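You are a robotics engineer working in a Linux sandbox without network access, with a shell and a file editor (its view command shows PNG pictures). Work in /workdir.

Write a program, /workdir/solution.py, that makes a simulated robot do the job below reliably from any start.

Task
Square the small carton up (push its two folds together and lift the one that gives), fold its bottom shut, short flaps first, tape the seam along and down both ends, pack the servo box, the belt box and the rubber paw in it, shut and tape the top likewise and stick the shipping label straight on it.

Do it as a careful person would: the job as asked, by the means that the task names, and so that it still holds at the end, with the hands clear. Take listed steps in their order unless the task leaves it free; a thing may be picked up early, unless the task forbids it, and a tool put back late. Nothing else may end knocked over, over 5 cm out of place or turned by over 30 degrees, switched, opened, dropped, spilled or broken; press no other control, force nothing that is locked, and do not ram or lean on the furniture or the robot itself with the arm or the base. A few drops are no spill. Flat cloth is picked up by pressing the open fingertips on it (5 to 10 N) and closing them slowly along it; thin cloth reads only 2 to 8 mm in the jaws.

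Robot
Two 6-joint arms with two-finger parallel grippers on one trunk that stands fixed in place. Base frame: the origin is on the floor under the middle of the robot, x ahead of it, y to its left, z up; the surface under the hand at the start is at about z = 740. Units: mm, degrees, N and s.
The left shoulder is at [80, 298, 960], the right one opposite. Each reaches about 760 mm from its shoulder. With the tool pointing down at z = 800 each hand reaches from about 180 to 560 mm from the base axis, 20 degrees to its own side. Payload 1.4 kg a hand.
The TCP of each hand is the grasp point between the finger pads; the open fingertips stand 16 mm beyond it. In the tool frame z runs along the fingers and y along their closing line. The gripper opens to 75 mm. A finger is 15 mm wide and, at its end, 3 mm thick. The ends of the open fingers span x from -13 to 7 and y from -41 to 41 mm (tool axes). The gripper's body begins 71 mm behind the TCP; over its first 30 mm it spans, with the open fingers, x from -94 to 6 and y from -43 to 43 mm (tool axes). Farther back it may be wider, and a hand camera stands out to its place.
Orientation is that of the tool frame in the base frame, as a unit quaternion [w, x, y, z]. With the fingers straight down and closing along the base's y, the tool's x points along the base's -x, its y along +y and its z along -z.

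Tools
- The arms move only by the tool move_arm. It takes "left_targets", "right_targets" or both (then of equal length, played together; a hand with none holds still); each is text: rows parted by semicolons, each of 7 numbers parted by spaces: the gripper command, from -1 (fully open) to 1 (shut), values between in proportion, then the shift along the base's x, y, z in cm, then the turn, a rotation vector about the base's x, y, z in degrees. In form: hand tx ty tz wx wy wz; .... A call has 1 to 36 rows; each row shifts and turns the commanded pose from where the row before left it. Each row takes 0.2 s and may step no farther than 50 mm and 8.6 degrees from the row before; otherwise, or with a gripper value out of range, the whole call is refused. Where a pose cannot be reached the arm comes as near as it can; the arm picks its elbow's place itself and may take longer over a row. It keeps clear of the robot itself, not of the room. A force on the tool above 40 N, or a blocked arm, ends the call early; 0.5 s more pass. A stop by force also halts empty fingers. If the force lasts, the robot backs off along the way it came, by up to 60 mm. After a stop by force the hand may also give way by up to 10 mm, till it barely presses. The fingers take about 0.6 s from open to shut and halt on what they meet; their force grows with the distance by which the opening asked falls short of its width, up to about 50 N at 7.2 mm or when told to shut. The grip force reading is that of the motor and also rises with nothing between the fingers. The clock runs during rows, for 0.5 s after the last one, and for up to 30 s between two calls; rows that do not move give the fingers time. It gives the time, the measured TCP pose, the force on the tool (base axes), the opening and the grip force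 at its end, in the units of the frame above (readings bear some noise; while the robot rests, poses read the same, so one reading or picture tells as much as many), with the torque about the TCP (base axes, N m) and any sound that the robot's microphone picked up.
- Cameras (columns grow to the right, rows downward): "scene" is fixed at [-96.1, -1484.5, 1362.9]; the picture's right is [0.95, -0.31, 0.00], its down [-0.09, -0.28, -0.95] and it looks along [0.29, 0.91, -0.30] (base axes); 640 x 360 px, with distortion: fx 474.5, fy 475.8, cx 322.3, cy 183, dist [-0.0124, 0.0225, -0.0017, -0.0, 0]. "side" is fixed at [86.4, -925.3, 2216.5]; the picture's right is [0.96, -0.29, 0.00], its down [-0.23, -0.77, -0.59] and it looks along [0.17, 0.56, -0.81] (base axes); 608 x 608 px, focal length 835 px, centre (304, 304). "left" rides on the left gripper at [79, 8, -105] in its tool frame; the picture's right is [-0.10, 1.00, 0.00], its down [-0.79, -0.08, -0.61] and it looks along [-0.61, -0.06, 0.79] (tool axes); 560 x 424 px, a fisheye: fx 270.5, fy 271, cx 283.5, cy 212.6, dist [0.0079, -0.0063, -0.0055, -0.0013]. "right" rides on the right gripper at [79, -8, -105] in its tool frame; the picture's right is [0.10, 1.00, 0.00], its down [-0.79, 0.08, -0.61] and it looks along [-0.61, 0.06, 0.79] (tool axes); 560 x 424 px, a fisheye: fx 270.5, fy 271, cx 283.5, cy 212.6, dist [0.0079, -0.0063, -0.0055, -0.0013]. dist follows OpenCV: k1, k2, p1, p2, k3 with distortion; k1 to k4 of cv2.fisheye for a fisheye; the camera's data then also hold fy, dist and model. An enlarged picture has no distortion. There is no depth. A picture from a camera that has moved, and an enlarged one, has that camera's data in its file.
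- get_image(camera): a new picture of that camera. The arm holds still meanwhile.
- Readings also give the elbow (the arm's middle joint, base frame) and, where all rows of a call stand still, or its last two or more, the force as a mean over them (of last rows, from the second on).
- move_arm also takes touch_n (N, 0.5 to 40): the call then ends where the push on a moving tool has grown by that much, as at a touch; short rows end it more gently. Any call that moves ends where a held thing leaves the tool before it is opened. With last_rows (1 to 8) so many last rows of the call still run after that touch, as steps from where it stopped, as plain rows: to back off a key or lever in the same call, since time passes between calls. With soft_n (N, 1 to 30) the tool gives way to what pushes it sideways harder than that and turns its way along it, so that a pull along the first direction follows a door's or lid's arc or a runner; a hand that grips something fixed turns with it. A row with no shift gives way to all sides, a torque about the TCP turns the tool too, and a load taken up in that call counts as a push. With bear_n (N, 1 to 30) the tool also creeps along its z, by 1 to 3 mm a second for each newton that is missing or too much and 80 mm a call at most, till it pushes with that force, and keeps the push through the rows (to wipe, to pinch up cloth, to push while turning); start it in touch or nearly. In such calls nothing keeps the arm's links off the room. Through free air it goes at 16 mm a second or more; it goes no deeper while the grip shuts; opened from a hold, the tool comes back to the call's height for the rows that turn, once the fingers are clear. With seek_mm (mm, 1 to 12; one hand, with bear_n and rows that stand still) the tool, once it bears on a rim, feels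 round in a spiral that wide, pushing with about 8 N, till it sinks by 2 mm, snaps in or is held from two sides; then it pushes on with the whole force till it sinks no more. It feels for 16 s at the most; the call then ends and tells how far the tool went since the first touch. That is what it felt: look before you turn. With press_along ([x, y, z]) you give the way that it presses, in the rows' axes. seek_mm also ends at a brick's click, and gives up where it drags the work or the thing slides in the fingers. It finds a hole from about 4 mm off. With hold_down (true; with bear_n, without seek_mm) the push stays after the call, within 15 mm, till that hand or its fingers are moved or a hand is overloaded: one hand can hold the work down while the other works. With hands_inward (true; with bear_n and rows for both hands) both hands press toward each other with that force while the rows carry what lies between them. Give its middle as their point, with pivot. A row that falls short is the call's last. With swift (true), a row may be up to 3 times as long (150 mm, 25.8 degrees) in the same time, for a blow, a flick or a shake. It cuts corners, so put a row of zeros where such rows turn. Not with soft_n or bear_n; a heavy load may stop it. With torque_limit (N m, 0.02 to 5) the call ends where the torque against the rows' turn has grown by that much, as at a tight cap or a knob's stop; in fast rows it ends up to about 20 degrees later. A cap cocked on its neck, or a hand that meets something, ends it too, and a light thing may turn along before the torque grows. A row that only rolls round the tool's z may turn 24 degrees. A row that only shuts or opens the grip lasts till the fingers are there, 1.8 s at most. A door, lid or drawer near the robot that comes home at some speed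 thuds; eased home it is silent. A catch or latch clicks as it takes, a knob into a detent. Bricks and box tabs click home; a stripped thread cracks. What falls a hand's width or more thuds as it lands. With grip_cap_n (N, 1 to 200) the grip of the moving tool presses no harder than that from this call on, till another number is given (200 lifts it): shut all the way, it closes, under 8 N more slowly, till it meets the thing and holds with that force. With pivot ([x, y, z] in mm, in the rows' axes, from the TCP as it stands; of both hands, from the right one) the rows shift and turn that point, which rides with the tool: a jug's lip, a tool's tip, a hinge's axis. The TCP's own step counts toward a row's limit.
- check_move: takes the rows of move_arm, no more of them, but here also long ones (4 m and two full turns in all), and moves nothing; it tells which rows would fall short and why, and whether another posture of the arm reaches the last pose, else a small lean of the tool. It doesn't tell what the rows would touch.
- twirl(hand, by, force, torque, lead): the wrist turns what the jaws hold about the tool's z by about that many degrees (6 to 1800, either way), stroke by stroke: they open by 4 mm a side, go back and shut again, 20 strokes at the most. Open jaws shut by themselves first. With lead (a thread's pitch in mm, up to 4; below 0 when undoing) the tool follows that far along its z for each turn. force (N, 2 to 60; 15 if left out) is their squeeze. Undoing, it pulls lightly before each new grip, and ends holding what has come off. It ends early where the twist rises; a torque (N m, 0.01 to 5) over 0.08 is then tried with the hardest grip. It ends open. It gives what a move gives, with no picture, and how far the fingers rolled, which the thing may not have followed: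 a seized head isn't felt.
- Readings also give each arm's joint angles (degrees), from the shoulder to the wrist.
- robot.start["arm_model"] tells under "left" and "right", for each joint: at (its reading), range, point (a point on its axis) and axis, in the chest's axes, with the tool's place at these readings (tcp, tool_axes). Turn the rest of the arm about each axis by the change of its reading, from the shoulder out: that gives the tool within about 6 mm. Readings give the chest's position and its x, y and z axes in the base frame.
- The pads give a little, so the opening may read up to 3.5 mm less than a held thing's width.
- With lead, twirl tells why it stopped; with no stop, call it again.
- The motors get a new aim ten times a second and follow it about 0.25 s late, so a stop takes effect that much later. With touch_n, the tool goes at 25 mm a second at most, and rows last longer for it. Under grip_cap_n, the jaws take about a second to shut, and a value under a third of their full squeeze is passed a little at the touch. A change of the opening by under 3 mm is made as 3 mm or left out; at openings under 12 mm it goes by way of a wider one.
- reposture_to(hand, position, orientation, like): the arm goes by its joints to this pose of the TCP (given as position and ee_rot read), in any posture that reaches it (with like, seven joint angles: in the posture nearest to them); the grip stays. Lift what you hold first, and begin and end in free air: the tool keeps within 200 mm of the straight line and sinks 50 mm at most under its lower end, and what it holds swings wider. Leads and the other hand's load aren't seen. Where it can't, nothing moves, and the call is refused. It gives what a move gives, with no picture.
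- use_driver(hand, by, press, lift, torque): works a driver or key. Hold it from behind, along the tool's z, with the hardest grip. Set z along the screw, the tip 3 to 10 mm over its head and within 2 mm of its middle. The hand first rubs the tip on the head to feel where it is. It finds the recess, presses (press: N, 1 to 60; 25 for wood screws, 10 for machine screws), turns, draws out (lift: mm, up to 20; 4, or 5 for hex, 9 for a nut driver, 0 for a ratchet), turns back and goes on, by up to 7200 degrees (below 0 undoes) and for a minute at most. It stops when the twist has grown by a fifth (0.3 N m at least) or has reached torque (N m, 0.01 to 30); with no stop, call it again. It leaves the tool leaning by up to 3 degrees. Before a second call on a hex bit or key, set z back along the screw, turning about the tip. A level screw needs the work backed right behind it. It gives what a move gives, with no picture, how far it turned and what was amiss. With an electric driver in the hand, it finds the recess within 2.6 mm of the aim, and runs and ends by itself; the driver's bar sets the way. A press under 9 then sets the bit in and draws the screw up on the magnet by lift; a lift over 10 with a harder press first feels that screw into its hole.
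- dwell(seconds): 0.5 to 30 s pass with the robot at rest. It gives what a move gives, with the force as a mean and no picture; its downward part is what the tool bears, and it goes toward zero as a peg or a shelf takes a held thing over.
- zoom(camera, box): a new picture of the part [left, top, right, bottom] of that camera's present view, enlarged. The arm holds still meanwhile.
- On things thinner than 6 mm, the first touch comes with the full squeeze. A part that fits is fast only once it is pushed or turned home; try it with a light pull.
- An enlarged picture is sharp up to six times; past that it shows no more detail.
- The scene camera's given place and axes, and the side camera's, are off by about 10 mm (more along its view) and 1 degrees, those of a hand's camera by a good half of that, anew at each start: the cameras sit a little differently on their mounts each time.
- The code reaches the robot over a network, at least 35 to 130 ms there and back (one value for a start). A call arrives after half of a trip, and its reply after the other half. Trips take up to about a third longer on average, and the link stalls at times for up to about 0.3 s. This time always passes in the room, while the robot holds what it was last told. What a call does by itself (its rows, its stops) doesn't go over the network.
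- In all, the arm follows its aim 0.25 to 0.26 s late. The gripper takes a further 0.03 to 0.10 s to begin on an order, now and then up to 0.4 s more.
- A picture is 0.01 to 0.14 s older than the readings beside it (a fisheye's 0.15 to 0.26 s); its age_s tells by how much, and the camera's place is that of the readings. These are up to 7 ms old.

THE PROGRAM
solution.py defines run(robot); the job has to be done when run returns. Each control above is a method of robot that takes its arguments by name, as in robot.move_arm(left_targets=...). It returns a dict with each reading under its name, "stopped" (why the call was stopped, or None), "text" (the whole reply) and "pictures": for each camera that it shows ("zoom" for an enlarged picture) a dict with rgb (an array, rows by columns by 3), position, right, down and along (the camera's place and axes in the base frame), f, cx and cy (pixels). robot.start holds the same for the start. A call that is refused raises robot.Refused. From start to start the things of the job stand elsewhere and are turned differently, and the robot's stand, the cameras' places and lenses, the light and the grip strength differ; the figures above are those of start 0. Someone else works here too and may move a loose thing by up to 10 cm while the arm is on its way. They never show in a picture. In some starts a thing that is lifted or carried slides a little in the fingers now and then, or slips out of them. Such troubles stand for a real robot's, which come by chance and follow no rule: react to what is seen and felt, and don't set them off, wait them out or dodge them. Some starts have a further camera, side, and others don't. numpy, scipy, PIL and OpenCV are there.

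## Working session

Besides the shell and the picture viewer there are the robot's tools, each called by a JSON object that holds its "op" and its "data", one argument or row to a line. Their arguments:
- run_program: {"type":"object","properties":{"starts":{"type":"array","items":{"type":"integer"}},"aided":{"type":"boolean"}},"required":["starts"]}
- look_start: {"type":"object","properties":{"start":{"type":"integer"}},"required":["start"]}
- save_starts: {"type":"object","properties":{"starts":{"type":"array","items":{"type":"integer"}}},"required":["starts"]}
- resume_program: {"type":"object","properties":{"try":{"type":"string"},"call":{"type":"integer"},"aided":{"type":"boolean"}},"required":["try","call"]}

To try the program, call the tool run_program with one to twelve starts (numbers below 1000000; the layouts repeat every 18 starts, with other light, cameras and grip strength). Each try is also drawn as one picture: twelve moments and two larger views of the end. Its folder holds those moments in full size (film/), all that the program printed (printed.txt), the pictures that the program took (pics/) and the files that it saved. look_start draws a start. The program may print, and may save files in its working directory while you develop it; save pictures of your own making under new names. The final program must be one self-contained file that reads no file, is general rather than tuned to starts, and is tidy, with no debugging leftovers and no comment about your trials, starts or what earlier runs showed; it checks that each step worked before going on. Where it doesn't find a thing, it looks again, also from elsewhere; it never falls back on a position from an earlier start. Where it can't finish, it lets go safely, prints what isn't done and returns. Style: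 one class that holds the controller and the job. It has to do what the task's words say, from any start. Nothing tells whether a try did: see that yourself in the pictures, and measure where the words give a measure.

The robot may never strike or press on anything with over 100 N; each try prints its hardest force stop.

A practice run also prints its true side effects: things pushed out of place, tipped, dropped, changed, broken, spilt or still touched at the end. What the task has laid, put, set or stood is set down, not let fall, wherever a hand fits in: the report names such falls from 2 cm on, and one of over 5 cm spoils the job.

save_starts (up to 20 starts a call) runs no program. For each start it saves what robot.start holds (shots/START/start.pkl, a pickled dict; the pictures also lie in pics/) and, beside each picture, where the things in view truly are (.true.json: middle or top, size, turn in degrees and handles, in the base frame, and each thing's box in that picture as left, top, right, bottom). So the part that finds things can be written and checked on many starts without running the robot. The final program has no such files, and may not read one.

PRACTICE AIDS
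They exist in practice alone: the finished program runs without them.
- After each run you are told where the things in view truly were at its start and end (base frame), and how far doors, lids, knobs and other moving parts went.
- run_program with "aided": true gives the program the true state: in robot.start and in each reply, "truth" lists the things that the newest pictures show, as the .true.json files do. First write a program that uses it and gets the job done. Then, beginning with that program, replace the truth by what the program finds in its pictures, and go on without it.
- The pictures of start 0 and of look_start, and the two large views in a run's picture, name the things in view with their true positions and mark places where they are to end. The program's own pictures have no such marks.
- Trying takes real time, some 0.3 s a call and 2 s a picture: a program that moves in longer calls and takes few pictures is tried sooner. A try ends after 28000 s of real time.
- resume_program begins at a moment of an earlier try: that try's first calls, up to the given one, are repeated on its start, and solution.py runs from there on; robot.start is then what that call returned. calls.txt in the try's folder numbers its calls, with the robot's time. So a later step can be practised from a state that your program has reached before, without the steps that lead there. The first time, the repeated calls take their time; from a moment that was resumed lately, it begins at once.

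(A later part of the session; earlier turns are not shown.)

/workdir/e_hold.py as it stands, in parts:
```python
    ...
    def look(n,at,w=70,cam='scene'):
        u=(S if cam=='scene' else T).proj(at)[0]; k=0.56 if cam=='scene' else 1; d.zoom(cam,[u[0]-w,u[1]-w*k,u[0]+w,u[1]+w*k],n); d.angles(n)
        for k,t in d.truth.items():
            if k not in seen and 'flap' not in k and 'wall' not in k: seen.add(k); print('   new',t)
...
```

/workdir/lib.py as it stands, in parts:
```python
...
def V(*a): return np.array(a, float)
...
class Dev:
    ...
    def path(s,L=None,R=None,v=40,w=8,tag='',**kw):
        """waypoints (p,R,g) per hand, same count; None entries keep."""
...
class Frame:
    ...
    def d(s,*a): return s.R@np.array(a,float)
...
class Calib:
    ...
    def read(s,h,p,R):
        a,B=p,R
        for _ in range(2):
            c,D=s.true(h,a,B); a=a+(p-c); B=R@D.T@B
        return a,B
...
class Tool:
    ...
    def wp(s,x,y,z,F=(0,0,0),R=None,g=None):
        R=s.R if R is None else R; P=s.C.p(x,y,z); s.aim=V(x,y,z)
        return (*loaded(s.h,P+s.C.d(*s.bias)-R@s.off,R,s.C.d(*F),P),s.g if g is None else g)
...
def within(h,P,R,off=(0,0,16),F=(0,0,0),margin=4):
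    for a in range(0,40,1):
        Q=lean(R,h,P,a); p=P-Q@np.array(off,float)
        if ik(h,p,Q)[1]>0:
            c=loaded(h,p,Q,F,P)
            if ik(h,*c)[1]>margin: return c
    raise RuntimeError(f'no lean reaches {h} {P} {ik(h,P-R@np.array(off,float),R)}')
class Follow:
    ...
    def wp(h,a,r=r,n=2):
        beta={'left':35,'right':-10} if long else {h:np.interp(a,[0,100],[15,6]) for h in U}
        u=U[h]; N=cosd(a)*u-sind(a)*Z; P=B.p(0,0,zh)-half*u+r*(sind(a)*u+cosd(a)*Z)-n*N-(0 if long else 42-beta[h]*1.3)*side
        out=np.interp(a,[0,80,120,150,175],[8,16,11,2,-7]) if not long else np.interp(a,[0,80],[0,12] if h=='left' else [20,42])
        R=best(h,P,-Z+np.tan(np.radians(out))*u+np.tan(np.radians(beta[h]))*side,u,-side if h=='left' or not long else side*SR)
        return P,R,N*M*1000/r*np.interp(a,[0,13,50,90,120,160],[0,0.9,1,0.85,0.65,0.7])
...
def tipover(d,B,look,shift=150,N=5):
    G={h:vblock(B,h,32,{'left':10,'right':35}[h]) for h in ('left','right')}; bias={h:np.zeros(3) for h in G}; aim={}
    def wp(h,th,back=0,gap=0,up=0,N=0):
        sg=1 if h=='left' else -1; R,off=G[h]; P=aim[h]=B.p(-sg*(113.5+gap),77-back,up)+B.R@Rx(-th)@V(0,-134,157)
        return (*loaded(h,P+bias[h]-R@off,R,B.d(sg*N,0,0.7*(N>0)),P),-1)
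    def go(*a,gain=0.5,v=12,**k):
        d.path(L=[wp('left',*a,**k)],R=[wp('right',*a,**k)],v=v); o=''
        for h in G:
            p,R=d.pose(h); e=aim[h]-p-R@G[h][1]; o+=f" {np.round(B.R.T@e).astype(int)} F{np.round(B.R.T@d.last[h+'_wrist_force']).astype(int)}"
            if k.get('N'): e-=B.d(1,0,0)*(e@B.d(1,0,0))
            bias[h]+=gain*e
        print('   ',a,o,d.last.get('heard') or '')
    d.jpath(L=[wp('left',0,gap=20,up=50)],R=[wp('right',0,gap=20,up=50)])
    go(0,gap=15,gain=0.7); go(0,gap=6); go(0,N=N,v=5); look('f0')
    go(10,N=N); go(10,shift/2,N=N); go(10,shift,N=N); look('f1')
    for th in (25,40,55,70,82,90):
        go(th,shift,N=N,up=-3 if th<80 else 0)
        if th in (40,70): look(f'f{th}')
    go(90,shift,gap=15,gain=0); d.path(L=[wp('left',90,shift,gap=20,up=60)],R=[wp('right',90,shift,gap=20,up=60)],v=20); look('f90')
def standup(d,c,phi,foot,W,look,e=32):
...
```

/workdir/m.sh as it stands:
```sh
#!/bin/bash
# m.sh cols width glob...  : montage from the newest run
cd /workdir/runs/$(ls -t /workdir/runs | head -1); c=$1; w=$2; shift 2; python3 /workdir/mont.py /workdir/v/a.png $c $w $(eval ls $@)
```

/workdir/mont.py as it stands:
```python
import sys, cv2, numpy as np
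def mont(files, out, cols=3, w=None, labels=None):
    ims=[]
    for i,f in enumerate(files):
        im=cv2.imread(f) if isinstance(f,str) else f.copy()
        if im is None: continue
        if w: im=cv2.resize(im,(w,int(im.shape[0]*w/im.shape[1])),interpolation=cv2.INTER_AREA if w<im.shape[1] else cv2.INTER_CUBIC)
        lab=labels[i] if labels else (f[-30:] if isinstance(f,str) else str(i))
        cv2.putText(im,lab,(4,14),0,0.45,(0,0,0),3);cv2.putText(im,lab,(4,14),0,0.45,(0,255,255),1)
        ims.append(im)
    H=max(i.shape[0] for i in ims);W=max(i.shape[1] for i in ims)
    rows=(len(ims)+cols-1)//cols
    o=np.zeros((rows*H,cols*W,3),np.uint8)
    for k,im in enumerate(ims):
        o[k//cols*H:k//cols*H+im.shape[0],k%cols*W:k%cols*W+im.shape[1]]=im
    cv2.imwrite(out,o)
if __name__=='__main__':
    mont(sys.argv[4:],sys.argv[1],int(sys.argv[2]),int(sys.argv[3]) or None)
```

```bash
cd /workdir; cat e.py; echo ------; cat dry.py; echo -----; cat mk.py; echo ----
```

```text
def run(robot):
    d=Dev(robot); look=Eye(d); lk=lambda n: look(n,V(415,-60,850),110); B=mid(d,Frame((406,-68,740),-42)); G=Frame((400,-502,740),8); g=Gun(d,x=-42)
    G1=Frame(G.p(*g.GP)-Rz(18)@g.GP,18)
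    d.jpath(R=[g.wp(G1.p(*RO+V(0,0,130)),G1.R)],v=30,w=5); d.path(R=[g.wp(G1.p(*RO+V(0,0,25)),G1.R)],v=15); g.learn(0.8); d.path(R=[g.wp(G1.p(*RO+V(0,0,4)),G1.R),g.wp(G1.p(*RO),G1.R,w=0)],v=5)
    d.grip('right',-1); d.by('right',V(-30,0,120)); lk('a0')
    tipover(d,B,lk)
    d.jpath(L=[(V(330,250,950),DOWN)])
    t=d.truth['small carton']; c=V(t['centre'][0]-2,t['centre'][1])
    if not d.last['text']: c=B.p(0,77-150+125,0)[:2]; t={'yaw':-42,'centre':[0,0,892]}
    if abs(t['centre'][2]-892)<6: standup(d,c,t['yaw'],52,Frame((410,-60,740),-44),lk)
------
"""dry run of solution.py on a mock robot (perfect tracking) to catch IK / syntax errors"""
import sys, os, pickle, json, glob, runpy, io, contextlib, numpy as np
from scipy.spatial.transform import Rotation as Rot
S=int(sys.argv[1]) if len(sys.argv)>1 and sys.argv[1].isdigit() else 0
FROM=[a for a in sys.argv if a.endswith('.pkl')]; TRACE=[]
class Mock:
    class Refused(Exception): pass
    def __init__(s):
        s.start=pickle.load(open(f'/workdir/shots/{S}/start.pkl','rb')); T={}
        for f in glob.glob(f'/workdir/shots/{S}/pics/*.true.json'):
            for t in json.load(open(f))['things']: T[t['name']]=t
        
        if FROM:
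            o=pickle.load(open('/workdir/runs/'+FROM[0],'rb')); s.start.update(o['read']); T.update({t['name']:t for t in o['truth']})
            f=pickle.load(open('/tmp/from.pk','rb'))
            for h,(p,R) in f['cmd'].items(): q=Rot.from_matrix(R).as_quat(); s.start[h+'_position']=list(p); s.start[h+'_ee_rot']=[q[3],*q[:3]]
        s.start['truth']=list(T.values()); s.r=dict(s.start); s.r['stopped']=None; s.t=0
    def out(s): s.r['time']=round(s.t,1); s.r['text']=''; return dict(s.r)
    def move_arm(s,**k):
        step={'left':[],'right':[]}
        for h in ('left','right'):
            if h+'_targets' not in k: continue
            rows=np.array([[float(x) for x in r.split()] for r in k[h+'_targets'].split(';')]); assert len(rows)<=36
            p=np.array(s.r[h+'_position'],float); q=s.r[h+'_ee_rot']; R=Rot.from_quat([*q[1:],q[0]]); m=3 if k.get('swift') else 1
            for r in rows:
                assert np.linalg.norm(r[1:4])<=5*m and np.linalg.norm(r[4:])<=8.6*m,r
                p=p+r[1:4]*10; R=Rot.from_rotvec(np.radians(r[4:]))*R; step[h].append((p,R.as_matrix(),(1-r[0])*37.5))
            q=R.as_quat(); s.r[h+'_position']=list(p); s.r[h+'_ee_rot']=[q[3],*q[:3]]; s.r[h+'_width']=(1-r[0])*37.5
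        for i in range(len(rows)):
            TRACE.append((len({t[0] for t in TRACE})-(i>0),{h:step[h][i] if step[h] else (np.array(s.r[h+'_position'],float),Rot.from_quat([*s.r[h+'_ee_rot'][1:],s.r[h+'_ee_rot'][0]]).as_matrix(),s.r[h+'_width']) for h in step}))
        s.t+=0.2*len(rows)+0.5; return s.out()
    def dwell(s,seconds): s.t+=seconds; o=s.out(); o['left_mean force']=o['right_mean force']=[0,0,0]; return o
    def get_image(s,camera): return dict(pictures={camera:s.start['pictures'][camera]},truth=s.start['truth'])
    def zoom(s,camera,box): return dict(pictures={'zoom':s.start['pictures'][camera]},truth=s.start['truth'])
os.makedirs('/tmp/dry',exist_ok=True); os.chdir('/tmp/dry'); m=Mock(); buf=io.StringIO()
try:
    with contextlib.redirect_stdout(buf): runpy.run_path('/workdir/solution.py')['run'](m)
    print('dry ok, t=%.0f'%m.t)
except Exception as e:
    import traceback; tb=traceback.extract_tb(e.__traceback__)
    print('DRY FAIL',repr(e)); [print('  ',f.lineno,f.line[:150]) for f in tb if f.filename.endswith('solution.py')]
if '-v' in sys.argv: print(buf.getvalue())
pickle.dump(TRACE,open('/tmp/dry/trace.pk','wb'))
if '-g' in sys.argv:
    exec(open('/workdir/geo.py').read()); res={}
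    for c,T in TRACE:
        A={h:arm_spheres(h,*T[h]) for h in T}; r=(gap(A['left'][0],A['right'][0]),*[(A[h][0][:,2]-A[h][0][:,3]).min()-740 for h in T],*[A[h][1] for h in T],min(boxgap(A[h][0],*BEAM) for h in T))
        res[c]=np.minimum(res.get(c,r),r)
    print('call: armgap lowL lowR marginL marginR beam'); print(' | '.join('%d: %d %d %d %d %d %d'%(c,*r) for c,r in res.items()))
-----
"""mk.py exp.py [RUN [call]] : solution.py = lib + exp; with RUN the commanded poses at that call are embedded"""
import sys,pickle,glob
pre='CMD0=None\n'
if len(sys.argv)>2:
    run=glob.glob(f'/workdir/runs/{sys.argv[2]}*')[0]; calls=[l.split() for l in open(run+'/calls.txt') if l[0].isdigit()]
    n=int(sys.argv[3]) if len(sys.argv)>3 else int(calls[-1][0]); t=[float(c[1]) for c in calls if int(c[0])==n][0]; L=[]
    with open(run+'/log.pkl','rb') as f:
        while True:
            try: L.append(pickle.load(f))
            except EOFError: break
    e=[x for x in L if x[2]['time']<=t+0.15][-1]; c=e[1]
    if e[2]['stopped']: print('note: stopped at that call')
    pre='CMD0=%r\n'%{h:(c[h][0].round(2).tolist(),c[h][1].round(5).tolist()) for h in c}
    pickle.dump(dict(read=e[2],cmd=c),open('/tmp/from.pk','wb')); print('resume',run[-10:],'call',n)
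open('/workdir/solution.py','w').write(pre+open('/workdir/lib.py').read()+'\n'+open(sys.argv[1]).read())
----
```

```bash
cd /workdir; for f in e_square.py e_stand.py e_fold.py e_tape.py geo.py; do echo "## $f"; cat $f; done; echo; cat runs/021_start0/printed.txt | head -30
```

```text
## e_square.py
def run(robot):
    d=Dev(robot)
    t=d.truth['small carton']; C=Frame((t['centre'][0]-2,t['centre'][1],740),t['yaw'])
    S=Cam(robot.start['pictures']['scene'])
    def look(n,at,w=80):
        u=S.proj(at)[0]; d.zoom('scene',[u[0]-w,u[1]-w*0.56,u[0]+w,u[1]+w*0.56],n); d.angles(n); tips()
    def tips(): print('   tips',L.at(),R.at(),'F',L.F(),R.F())
    l=frame(C.d(0,sind(28),-cosd(28)),C.d(-1,0,0)); r=frame(C.d(-sind(30),0,-cosd(30)),C.d(0,-1,0))
    L=Tool(d,'left',C,l,(0,0,16),1); R=Tool(d,'right',C,r,lowfinger(r),-1)
    R.go(275,-100,150)
    d.path(L=[L.wp(10,-145,100),L.wp(10,-145,20)],R=[R.wp(275,-100,100),R.wp(275,-100,20)])
    d.path(L=[L.wp(10,-145,0,(0,0,-4))],R=[R.wp(275,-100,0,(0,0,-4))],v=10); at=C.p(70,-50,80); z=L.at()[2]
    L.go(10,-145,z+8); R.go(275,-100,0)
    L.servo((10,-145,z+6),(10,-112,z+5),7)
    L.go(10,-112,z+3,F=(0,1,-8),v=4)
    def arc(a,b,f=4):
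        W=[]
        for th in np.linspace(a,b,int(abs(b-a)/4)+2):
            W.append(R.wp(108+150*cosd(th),-95,150*sind(th)-3,(-f*max(0,1-th/60)-0.5*sind(th),0,cosd(th))))
        d.path(R=W,v=12)
    d.path(R=[R.wp(258,-100,2,(-4,0,0))],v=4); arc(2,11); look('a0',at)
    if d.truth['left wall']['now']<5: return
    arc(11,40); look('a2',at); arc(40,10,2); look('a3',at)
    arc(10,90); look('a4',at); arc(90,40,0); look('a5',at)
    arc(40,115,2); look('a6',at); arc(115,70,0); look('a7',at); d.wait(10); look('a8',at)
## e_stand.py
def run(robot):
    d=Dev(robot)
    t=d.truth['small carton']; C=Frame((t['centre'][0]-2,t['centre'][1],740),t['yaw'])
    def look(n,w=120):
        d.zoom('scene',[330-w,165-w*0.56,330+w,165+w*0.56],n); d.angles(n); d.brief(('right',))
    l=d.pose('left')[1]; r=d.pose('right')[1]
    d.path(L=[(tipto(C.p(10,-112,45),l),l),(tipto(C.p(10,-135,70),l),l),(tipto(C.p(-30,-155,235),l),l)],R=[(C.p(60,-45,230),r),(C.p(150,-45,230),r),(V(330,-380,930),DOWN)],v=25); d.sync('left'); d.sync('right')
    def pusher(F,x,z):
        R=frame(F.d(sind(35),0,-cosd(35)),F.d(0,-1,0)); return tipto(F.p(x,-95,z),R),R,1
    W=[pusher(C,-135,200),pusher(C,-130,60),pusher(C,-128,14),pusher(C,-116,14)]; d.path(L=W); W=[]; F=C; yaw=t['yaw']
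    for k in range(8):
        F=Frame(F.p(np.radians(4)*88**2/95,0,0),yaw:=yaw+4); W.append(pusher(F,-116,14))
    d.path(L=W,v=12); d.path(L=[pusher(F,-140,25),pusher(F,-160,200),(V(330,200,950),DOWN)]); print('plan',F.o,yaw); look('p')
    e=32; pp=V(111,-104,-5)
    def pose(c,phi,th,back=0,up=0):
        B=Rz(phi)@Rx(-th); c=V(c[0],c[1],740+121*sind(th)+78.5*cosd(th)+up); R=B@frame(V(0,cosd(e),-sind(e)),V(0,-1,0))
        return c+B@pp-back*R[:,2],R
    t=d.truth['small carton']; c=V(t['centre'][0]-2,t['centre'][1]); phi=t['yaw']
    if phi<-80: c=F.o[:2]; phi=yaw
    pp[0]+=70*cosd(max(60,d.truth['left wall']['now']))
    p,R=pose(c,phi,0,45)
    d.path(R=[(p+V(0,0,100),R,0),(p,R,0)]); d.settle('right',p,R,1)
    off=d.cmd['right'][0]-p
    def go(*W,**kw): d.path(R=[(w[0]+off,w[1]) for w in W],**kw)
    go(pose(c,phi,0),v=12,w=5); d.grip('right',1,tag='grip'); look('a0')
    go(pose(c,phi-5,15,0,8),v=10,w=4); look('a1')
    go(pose((400,-80),-85,45,0,20),v=10,w=4); look('a2')
    go(pose((380,-80),-110,70,0,20),v=10,w=4); look('a3')
    go(pose((380,-80),-135,90,0,20),v=10,w=4); look('a4')
    d.wait(1); f0=np.array(d.last['right_mean force']); print(d.last['right_moment'])
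    go(pose((380,-80),-135,90),v=5); look('a6'); d.wait(1); print(f0,d.last['right_mean force'])
## e_fold.py
def run(robot):
    d=Dev(robot); look=Eye(d); lk=lambda n: look(n,V(415,-60,900),110)
    def hold(B,up=0):
        R=B.R@frame(V(0,sind(35),-cosd(35)),V(0,-1,0)); return B.p(-111,-25,226+up),R,None
    B=Frame((385,0,740),-90); d.path(L=[hold(B,12)],v=15,w=4)
    B1=Frame((400,-70,740),-50); d.path(L=[hold(B1,12),hold(B1,0)],v=15,w=4); d.grip('left',-0.3); d.path(L=[within("left",hold(B1,50)[0],hold(B1,50)[1],(0,0,0))]); lk('a0')
    B1=Frame((420,-55,740),-40)
    B=mid(d,B1); print(B.o); fold(d,B,False,[-22,0,15,30,45,60,75,90,105,120,135,150,162,172],None,'s',back=(150,130,110,85,60),hold=2); lk('sx')
    B=mid(d,B1)
    fold(d,B,True,[-22,0,15,30,45,60,75,85],None,'l',back=(65,45),hold=3); lk('lx')
## e_tape.py
def run(robot):
    d=Dev(robot); look=Eye(d); B1=Frame((406,-68,740),-42); B=mid(d,B1); G=Frame((400,-502,740),8); g=Gun(d,x=-42); H=175; Rg0=g.Rg
    G1=Frame(G.p(*g.GP)-Rz(18)@g.GP,18); R=G1.R@g.Rg
    RL=best('left',B.p(-60,0,230),B.d(0.7,0,-1),B.d(0,1,0),B.d(-1,0,0))
    def inhand(n,use=True):
        d.pic('right',n); d.pic('scene')
        if not d.last['text']: return
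        p,R=d.pose('right'); Q=R@Rg0.T; t=d.truth['red tape gun']; c=Q.T@(np.array(t['centre'])-p)+g.GP; h=Q.T@(np.array(t['handles'][0])-p)+g.GP; a=np.degrees(np.arctan2((c-h)[2],(c-h)[0])); print(n,c,h,a)
        if use: g.Rg=Ry(a)@Rg0
    d.jpath(R=[(G1.p(*g.GP+V(-10,0,150)),R,-0.6)],L=[(*within('left',B.p(-40,0,255),RL),-1)]); d.pic('right','g0'); d.go('right',G1.p(*g.GP+V(-10,0,45))); d.go('right',G1.p(*g.GP),v=10); d.settle('right',G1.p(*g.GP),R,1)
    d.grip('right',1,tag='grip'); inhand('g1',0)
    d.path(R=[g.wp(G1.p(*RO+V(0,0,z)),G1.R,w=w) for z,w in ((5,1),(130,1))],v=15); inhand('g2',0)
    f=Follow(d,gain=0.4)
    for z,N,gg in ((222,0,-1),(205,6,-1),(190,10,-0.6),(180,13,0),(176,15,0.2)):
        d.g['left']=gg; f.step({'left':(B.p(-40,0,z),RL,-N*Z)})
    look('a2',B.p(0,0,170)); B=mid(d,B1); t=B.d(-1,0,0)
    d.jpath(R=[g.wp(B.p(170,-130,200),g.Q(t,0)),g.wp(B.p(150,0,150),g.Q(t,0))],v=30,w=5); inhand('g3')
    def go(x,z,lam,F=0,a=0,v=10,gain=0.5,drag=0):
        n=B.d(cosd(a),0,sind(a)); d.path(R=[g.wp(B.p(x,0,z),g.Q(t,lam),-F*n+drag*B.d(-sind(a),0,cosd(a)))],v=v,w=4); g.learn(gain,np.eye(3)-np.outer(n,n)*(F>0))
        print(f'  {x:.0f} {z:.0f} {lam} F{F}',np.round(B.inv(g.now()[0])).astype(int),np.round(B.R.T@d.last['right_wrist_force']).astype(int),np.round(B.R.T@g.bias).astype(int),d.last.get('heard') or '')
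    go(145,145,-5,gain=0.7); go(135,145,-5); go(130,145,-5,gain=0.3); b0=g.bias.copy()
    for F in (3,5,6,7):
        go(120,145,-5,F,v=5)
        if d.last.get('heard'): break
    go(118,158,-5,F+1,v=5,drag=2); go(118,167,-5,F+1,v=5,drag=2); go(118,170,-5,2,v=5,gain=0); g.bias=b0.copy(); go(114,187,-5,v=5,gain=0,drag=1); go(96,187,-5,v=5,gain=0.3,a=90,drag=1)
    go(94,182,-5,9,90,v=5,drag=1); go(75,182,-5,9,90,v=5,drag=2); look('b1',B.p(113,0,150),40); inhand('g4',0); d.pic('left','g4l')
    R2=best('left',B.p(-60,55,230),B.d(0.45,-0.8,-1),B.d(0,1,0),B.d(-1,0,0))
    d.path(L=[within('left',B.p(-45,0,195),RL),(*within('left',B.p(-60,55,200),R2),1)],v=15); f.bias['left']*=0
    for z,N in ((185,0),(176,8),(176,14)): f.step({'left':(B.p(-60,55,z),R2,-N*Z)})
    for x,lam in ((50,8),(22,20),(-8,32),(-40,42),(-70,50),(-90,52),(-100,52)): go(x,182,lam,9,90,v=8,drag=2)
    look('b2',B.p(0,0,170),70); inhand('g5',0)
    g.bias=b0.copy(); go(-104,186,52,v=5,gain=0); go(-130,186,52,v=5,gain=0.3,a=90,drag=1); go(-132,160,52,v=5,a=180,drag=1,gain=0.3); go(-128,158,52,v=5,a=180,drag=1,gain=0.3)
    for F in (3,5,6,7):
        go(-122,157,52,F,180,v=5,drag=1)
        if d.last.get('heard'): break
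    go(-122,142,52,F+1,180,v=5,drag=2); go(-122,122,52,F+1,180,v=5,drag=2); look('b3',B.p(-90,0,170),55)
    for lam in (47,42,37,32,27,22):
        go(-122,122,lam,3,180,v=5)
        if 'snap' in str(d.last.get('heard')): break
    look('b4',B.p(-90,0,170),55); go(-150,130,lam); go(-160,220,lam)
    d.path(L=[within('left',B.p(-60,65,200),R2),within('left',B.p(-60,120,240),R2)],v=15)
    d.jpath(R=[g.wp(B.p(100,-150,260),g.Q(t,0))],v=30,w=5)
    d.jpath(L=[(*view('left',V(330,200,1060),B.p(-113,0,150)),-1)]); d.pic('left','b5'); look('b6',B.p(0,0,170),70)
## geo.py
"""offline geometry: spheres for arm/hand, boxes for things, ortho drawings"""
exec(open('/workdir/lib.py').read())
from scipy.spatial.distance import cdist
def hand_spheres(h,w):
    S=[]
    for z in np.linspace(14,-68,13):
        t=16-z; lo=np.interp(t,[0,16,87],[-4,-13,-94]); th=np.interp(t,[0,25,70,87],[3,7,20,20])
        for x in np.linspace(lo+th/2,7-th/2,max(2,int((7-lo)/9))):
            for sg in (1,-1): S.append((x,sg*(w/2+th/2),z,th/2))
    for x in np.linspace(-80,-8,6):
        for y in np.linspace(-30,30,4): S.append((x,y,-86,15))
    for z in (-110,-130): S.append((-44,0,z,32))
    cy=8 if h=='left' else -8
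    for x in (0,20,40,60): S.append((x,cy*x/79,-112,9))
    S.append((84,cy,-112,17))
    return np.array(S,float)
def arm_spheres(h,p,R,w=75):
    q,m=ik(h,p,R); _,_,P,A=fk(h,q); S=hand_spheres(h,w); S=np.c_[p+S[:,:3]@R.T,S[:,3]]
    E=[]
    for a,b,r in ((P[1],P[2],38),(P[2],P[3],36),(P[3],P[4],40)):
        for t in np.linspace(0,1,max(2,int(np.linalg.norm(b-a)/25))): E.append([*(a+(b-a)*t),r])
    E.append([*(P[4]+45*A[4]*(-1 if h=='right' else 1)),35])
    return np.vstack([S,E]),m,q
BEAM=(V(60,0,821),np.eye(3),V(200,800,72))
def gap(A,B): return (cdist(A[:,:3],B[:,:3])-A[:,3:]-B[:,3]).min()
def boxgap(S,c,R,size):
    d=np.abs((S[:,:3]-c)@R)-np.array(size)/2
    return (np.linalg.norm(np.maximum(d,0),axis=1)+np.minimum(d.max(1),0)-S[:,3]).min()
def gun_spheres(p,Q):
    """p = place of G origin (table level), Q = G axes"""
    S=[(x,-15,29,15) for x in np.linspace(-145,-30,9)]+[(142,-50,z,12) for z in (12,29,46)]+[(131,-28,z,5) for z in (8,29,50)]
    S+=[(35+34*cosd(a),11+34*sind(a),z,20) for a in range(0,360,30) for z in (22,38)]
    S+=[(x,-15-(x+10)*0.2,4,14) for x in np.linspace(-10,125,8)]
    S=np.array(S,float); return np.c_[p+S[:,:3]@Q.T,S[:,3]]
def draw(frames,name='/workdir/v/g.png',k=0.42):
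    """frames: list of (spheres list, boxes list)"""
    out=[]
    for sph,boxes in frames:
        col=[]
        for ax,(u0,v0),(W,H) in (((1,0),(520,720),(1100,760)),((1,2),(520,1330),(1100,620))):
            im=np.full((int(H*k),int(W*k),3),255,np.uint8); px=lambda P:(int((u0-P[ax[0]])*k),int((v0-P[ax[1]])*k))
            if ax[1]==2: cv2.line(im,px(V(0,600,740)),px(V(0,-600,740)),(0,0,0))
            for c,R,size in boxes:
                C=[c+R@(V(i,j,l)*size/2) for i in(-1,1) for j in(-1,1) for l in(-1,1)]
                for a in range(8):
                    for b in (1,2,4):
                        if not a&b: cv2.line(im,px(C[a]),px(C[a|b]),(30,110,170))
            for S,c in zip(sph,((200,60,0),(0,0,200),(0,150,0))):
                for s in S: cv2.circle(im,px(s),max(1,int(s[3]*k)),c,1)
            col.append(im)
        out.append(np.vstack(col))
    n=min(4,len(out)); out+=[out[0]*0+255]*(-len(out)%n)
    cv2.imwrite(name,np.vstack([np.hstack(out[i:i+n]) for i in range(0,len(out),n)]))

a0 walls L/R/B 105.2 105.2 74.8 | b LRFB 0.4 1.4 -5.3 -5.2 | t LRFB ? -0.0 0.7 0.0 | [432.0, -69.0, 753.0] -85.0 2 call 2
     [  63.7 -111.5  159.1] [ 0.8  0.7 -4.5]
a1 walls L/R/B 105.2 105.2 74.8 | b LRFB 0.4 1.4 -5.3 -5.2 | t LRFB ? -0.0 0.7 0.0 | [432.0, -69.0, 753.0] -85.0 2 call 4
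     [  63.9 -111.1  159.4] [ 1.2 -0.1 -4.2]
b125 walls L/R/B 48.4 48.4 131.6 | b LRFB 0.4 1.4 -0.0 -0.6 | t LRFB 0.0 -0.0 0.6 0.1 | [433.0, -69.0, 742.0] -85.0 0 call 7
     [ 31.3 -39.1 118.3] [0.9 0.1 1.8]
c125 walls L/R/B 47.8 47.8 132.2 | b LRFB 0.4 1.4 -0.0 -0.6 | t LRFB 0.0 -0.0 0.6 0.1 | [433.0, -69.0, 742.0] -85.0 0 call 10
     [ 91.1 -48.8 161.2] [ 0.5 -0.9 -1.4]
b140 walls L/R/B 135.0 135.0 45.0 | b LRFB 0.4 1.4 -0.0 -0.6 | t LRFB 0.0 -0.0 0.6 0.1 | [433.0, -69.0, 742.0] -85.0 0 call 13
     [ 10.6 -39.7  99.8] [ 4.1 -2.4  5.4]
c140 walls L/R/B 81.5 81.5 98.5 | b LRFB 0.3 1.3 -0.3 -0.6 | t LRFB 0.0 -0.0 0.6 0.1 | [433.0, -69.0, 742.0] -85.0 0 call 16
     [ 58.7 -46.4 160.9] [-1.4  0.7 -1.7]
b155 walls L/R/B 135.1 135.1 45.0 | b LRFB 0.3 1.3 0.1 -0.6 | t LRFB 0.0 -0.0 0.6 0.1 | [434.0, -68.0, 742.0] -85.0 0 call 19
     [  8.2 -40.3  98.1] [11.9 -3.6 20.9]
c155 walls L/R/B 89.9 89.9 90.1 | b LRFB 0.3 1.3 -0.1 -0.6 | t LRFB 0.0 -0.0 0.6 0.1 | [434.0, -68.0, 742.0] -85.0 0 call 22
     [ 23.8 -45.1 162.7] [ 0.5  0.4 -1. ]
d walls L/R/B 88.1 88.1 91.9 | b LRFB 0.3 1.3 -0.1 -0.6 | t LRFB 0.0 -0.0 0.6 0.1 | [434.0, -68.0, 742.0] -85.0 0 call 24
     [ 23.8 -44.2 164.5] [-0.1  0.4 -1.1]
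```

View /workdir/runs/050_start0/film.png

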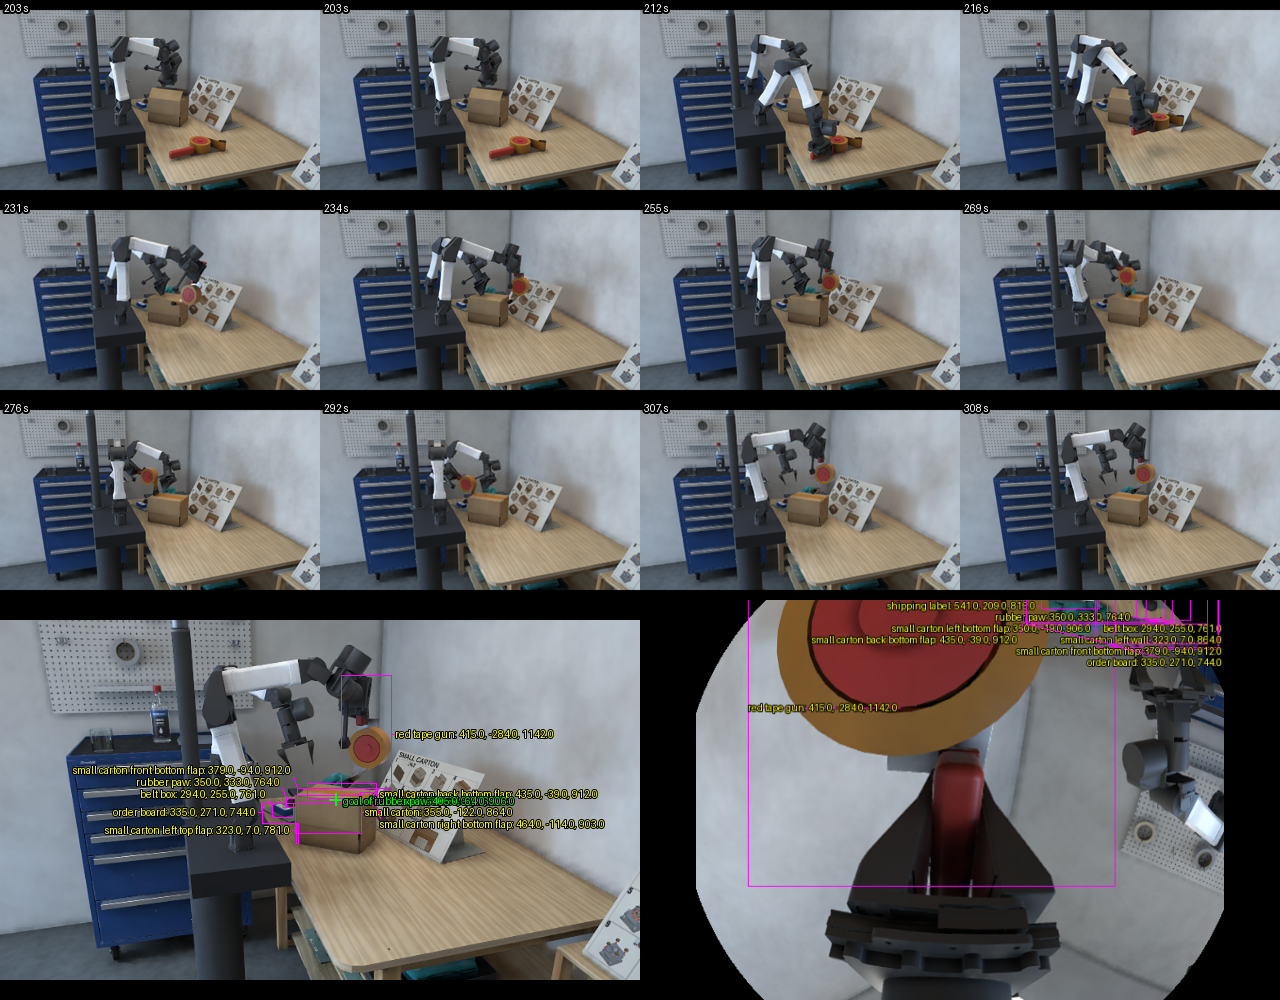

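```bash
cd /workdir; python3 - <<'E'
s=open('lib.py').read()
s=s.replace("d.path(L=[wp('left',90,shift,gap=20,up=60)],R=[wp('right',90,shift,gap=20,up=60)],v=20); look('f90')","d.path(**{h[0].upper():[within(h,d.cmd[h][0]+d.cmd[h][1]@V(0,0,16)+V(0,0,50)+B.d(-12 if h=='left' else 12,0,0),d.cmd[h][1])] for h in G},v=20); look('f90')")
open('lib.py','w').write(s)
E
python3 mk.py e.py 050 && python3 dry.py 0 050_start0/b6.pkl -g
```

```text
resume 050_start0 call 197
dry ok, t=70
call: armgap lowL lowR marginL marginR beam
0: 311 182 182 36 28 65 | 1: 357 182 155 36 5 65 | 2: 361 182 48 36 5 65 | 3: 362 182 -7 36 5 65 | 4: 362 182 -8 36 5 65 | 5: 362 182 21 36 6 65 | 6: 135 182 117 19 6 65 | 7: 125 161 156 19 9 65 | 8: 107 161 156 19 20 65 | 9: 53 164 156 19 17 65 | 10: 49 182 165 20 14 65 | 11: 48 182 177 12 11 65 | 12: 47 182 176 2 4 65 | 13: 48 182 180 3 4 65 | 14: 48 182 182 10 6 65 | 15: 47 182 182 18 8 65 | 16: 45 182 177 26 11 65 | 17: 44 161 155 33 14 65 | 18: 42 141 135 38 15 65 | 19: 57 115 131 40 11 65 | 20: 133 132 148 41 7 65 | 21: 164 161 182 19 7 65 | 22: 314 182 153 19 21 65 | 23: 383 182 52 19 30 65 | 24: 392 182 52 19 30 65 | 25: 371 182 29 19 31 65 | 26: 373 182 29 19 35 65 | 27: 312 182 46 19 12 65 | 28: 321 182 146 19 13 65 | 29: 321 182 146 19 16 65 | 30: 274 182 144 19 19 65 | 31: 274 182 144 19 34 65 | 32: 273 182 158 19 30 65 | 33: 281 182 146 19 31 65 | 34: 282 182 146 19 33 65 | 35: 283 182 158 19 23 65
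```

{"op": "resume_program", "data": {
  "try": "050_start0",
  "call": 197,
  "aided": true
}}

```text
start 0: the program ran to its end; ended at 388 s after 48 calls; force stops 0; side effects: none; picture: runs/051_start0/film.png
truly, at the start (base frame, mm): small carton middle [419.0, -71.0, 742.0], turned -84.0 degrees; servo box middle [389.0, 236.0, 764.0], turned 114.0 degrees; small carton inside top [377.0, -75.0, 818.0], turned -84.0 degrees; belt box middle [294.0, 255.0, 761.0], turned 109.0 degrees; rubber paw middle [350.0, 333.0, 764.0], turned -69.0 degrees; shipping label middle [541.0, 209.0, 815.0], turned -98.0 degrees; order board middle [335.0, 271.0, 744.0], turned 111.0 degrees; small carton left bottom flap middle [334.0, -45.0, 748.0], turned to 0.0 degrees (shut 90.0, open 0.0); small carton front bottom flap middle [333.0, -80.0, 742.0], turned to 0.0 degrees (shut 90.0, open 0.0); small carton left wall middle [416.0, -36.0, 748.0], turned to 2.0 degrees (shut 90.0, open 0.0); small carton back bottom flap middle [348.0, -229.0, 751.0], turned to 0.0 degrees (shut 90.0, open 0.0); label feeder middle [567.0, 205.0, 777.0], turned -98.0 degrees; small carton right bottom flap middle [356.0, -264.0, 744.0], turned to -0.0 degrees (shut 90.0, open 0.0); small carton back wall middle [434.0, -221.0, 751.0], turned to 178.0 degrees (shut 90.0, open 0.0); small carton left top flap middle [498.0, -28.0, 748.0], turned to 0.0 degrees (shut 90.0, open 0.0); small carton front top flap middle [505.0, -63.0, 742.0], turned to 0.0 degrees (shut 90.0, open 0.0)
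truly, at the end (base frame, mm): small carton middle [469.0, -12.0, 790.0], turned -47.0 degrees; servo box middle [389.0, 236.0, 764.0], turned 114.0 degrees; belt box middle [294.0, 255.0, 761.0], turned 109.0 degrees; rubber paw middle [350.0, 333.0, 764.0], turned -69.0 degrees; shipping label middle [541.0, 209.0, 815.0], turned -98.0 degrees; small carton right top flap middle [492.0, -148.0, 872.0], turned to 0.3 degrees (shut 90.0, open 0.0); small carton back top flap middle [363.0, -122.0, 876.0], turned to 1.2 degrees (shut 90.0, open 0.0); small carton right wall middle [492.0, -149.0, 790.0], turned to 87.4 degrees (shut 90.0, open 0.0); small carton front top flap middle [466.0, -15.0, 876.0], turned to 6.3 degrees (shut 90.0, open 0.0); small carton back wall middle [362.0, -122.0, 790.0], turned to 92.6 degrees (shut 90.0, open 0.0); small carton right bottom flap middle [465.0, -122.0, 749.0], turned to 94.8 degrees (shut 90.0, open 0.0); order board middle [335.0, 271.0, 744.0], turned 111.0 degrees; small carton back bottom flap middle [390.0, -96.0, 742.0], turned to 90.2 degrees (shut 90.0, open 0.0); small carton left top flap middle [338.0, 15.0, 872.0], turned to -1.3 degrees (shut 90.0, open 0.0); small carton front bottom flap middle [441.0, -38.0, 742.0], turned to 90.2 degrees (shut 90.0, open 0.0); small carton left bottom flap middle [366.0, -13.0, 746.0], turned to 89.9 degrees (shut 90.0, open 0.0)
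truly, parts that move: small carton left bottom flap turns from 90 (shut) to 0 (open) degrees: 0 at the start, 0 to 93.1 on the way, 89.9 at the end; small carton front bottom flap turns from 90 (shut) to 0 (open) degrees: 0 at the start, 0 to 90.4 on the way, 90.2 at the end; small carton left wall turns from 90 (shut) to 0 (open) degrees: 2 at the start, 2 to 87.5 on the way, 87.4 at the end; small carton back bottom flap turns from 90 (shut) to 0 (open) degrees: 0 at the start, 0 to 90.5 on the way, 90.2 at the end; small carton right bottom flap turns from 90 (shut) to 0 (open) degrees: -0 at the start, -0 to 98.4 on the way, 94.8 at the end; small carton back wall turns from 90 (shut) to 0 (open) degrees: 178 at the start, 92.5 to 178 on the way, 92.6 at the end; small carton left top flap turns from 90 (shut) to 0 (open) degrees: 0 at the start, -1.4 to 0 on the way, -1.3 at the end; small carton front top flap turns from 90 (shut) to 0 (open) degrees: 0 at the start, 0 to 7.6 on the way, 6.3 at the end
a0 walls L/R/B 87.4 ? 92.6 | b LRFB 93.0 98.3 90.3 90.5 | t LRFB 0.0 ? ? 0.8 | [355.0, -122.0, 864.0] -41.0 90 call 9
    (0,)  [ -2   4 -14] F[0 0 2] [-2  5 -7] F[0 0 1] 
    (0,)  [ 0  1 -4] F[0 0 2] [-1  1  4] F[ 3  3 -1] 
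    (0,)  [-2  1 -5] F[-5 -1  0] [3 0 1] F[ 7  2 -1] 
f0 walls L/R/B 87.4 87.4 92.6 | b LRFB 92.9 98.2 90.3 90.5 | t LRFB 0.0 -0.1 6.2 0.8 | [360.0, -125.0, 864.0] -40.0 90 call 14
    (10,)  [-2  0  9] F[-2 -1  0] [ 4  1 -5] F[ 3 -2  0] 
    (10, 75.0)  [ 0 -2 -2] F[-8  2 -2] [ 4 -4  2] F[9 2 0] 
    (10, 150)  [-1 -2 -2] F[-7  2 -2] [ 3 -2  0] F[ 6  1 -2] 
f1 walls L/R/B 87.4 87.4 92.6 | b LRFB 92.9 98.2 90.3 90.5 | t LRFB 0.0 -0.1 6.1 0.8 | [276.0, -214.0, 886.0] -40.0 99 call 18
    (25, 150)  [-1  1  5] F[-2 -1  0] [ 3  6 -2] F[ 4 -2  0] 
    (40, 150)  [-1  0  1] F[-2 -2  1] [ 4  3 -2] F[ 4 -1 -1] 
f40 walls L/R/B 87.4 87.4 92.6 | b LRFB 92.9 98.2 90.3 90.4 | t LRFB 0.0 -0.1 6.1 0.8 | [338.0, -148.0, 918.0] -40.0 113 call 21
    (55, 150)  [-2  1 -5] F[-6 -1  0] [ 3 -1 -7] F[ 0 -3  0] 
    (70, 150)  [-6 -3 -9] F[-2 -1  4] [  0 -11 -15] F[ 2 -2  1] 
f70 walls L/R/B 87.4 87.4 92.6 | b LRFB 92.5 97.8 90.3 90.4 | t LRFB -1.4 1.5 6.1 0.8 | [414.0, -74.0, 931.0] -38.0 145 call 24
    (82, 150)  [-2  1 -1] F[-5  0  1] [4 3 5] F[-1 -5 -1] 
    (90, 150)  [-3  0  0] F[-4  0  1] [ 3  0 -3] F[ 2 -5  1] 
    (90, 150)  [-2  0 11] F[2 0 0] [5 0 6] F[-5 -6 -1] 
f90 walls L/R/B 87.4 87.4 92.6 | b LRFB 91.5 96.8 90.3 90.4 | t LRFB -1.4 1.4 6.0 0.8 | [445.0, -28.0, 895.0] -42.0 180 call 29
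   new {'name': 'carton leaflet', 'centre': [704.0, -104.0, 873.0], 'size': [420.0, 193.0, 265.0], 'yaw': -78.0, 'tilt': 0, 'foot_top_z': [740.0, 1005.0]}
grip t=366.2 | r p[ 452.3 -184.8  793.2] e[-4.1 -3.   6.9] er[ 0.2 -0.7 -0.4] F[-1.6 -0.3  1.8] w2.6
r0 walls L/R/B 87.4 87.4 92.6 | b LRFB 91.5 96.6 90.3 90.4 | t LRFB -1.4 0.8 6.3 1.3 | [453.0, -20.0, 897.0] -42.0 179 call 36
r1 walls L/R/B 87.4 87.4 92.6 | b LRFB 90.1 95.2 90.3 90.3 | t LRFB -1.4 -0.5 6.3 1.3 | [461.0, -132.0, 793.0] -133.0 91 call 38
r2 walls L/R/B 87.4 87.4 92.6 | b LRFB 90.0 95.1 90.2 90.3 | t LRFB -1.4 -0.6 6.4 1.3 | [459.0, -133.0, 790.0] -134.0 90 call 42
grip t=379.2 | r p[ 308.  -145.6  893.8] e[-3.3 -2.1  3.9] er[-0.8  0.5 -0.1] F[1.7 1.  1.8] w2.6
r3 walls L/R/B 87.4 87.4 92.6 | b LRFB 89.9 94.8 90.2 90.2 | t LRFB -1.3 0.3 6.3 1.2 | [469.0, -12.0, 790.0] -47.0 90 call 48
```

```bash
cd /workdir; ./m.sh 4 400 '[afr]*.png'; ls runs/051_start0; cp e.py e_turn.py
```

```text
a0.pkl
a0.png
calls.txt
f0.pkl
f0.png
f1.pkl
f1.png
f40.pkl
f40.png
f70.pkl
f70.png
f90.pkl
f90.png
film
film.png
log.pkl
pics
printed.txt
r0.pkl
r0.png
r1.pkl
r1.png
r2.pkl
r2.png
r3.pkl
r3.png
solution.py
```

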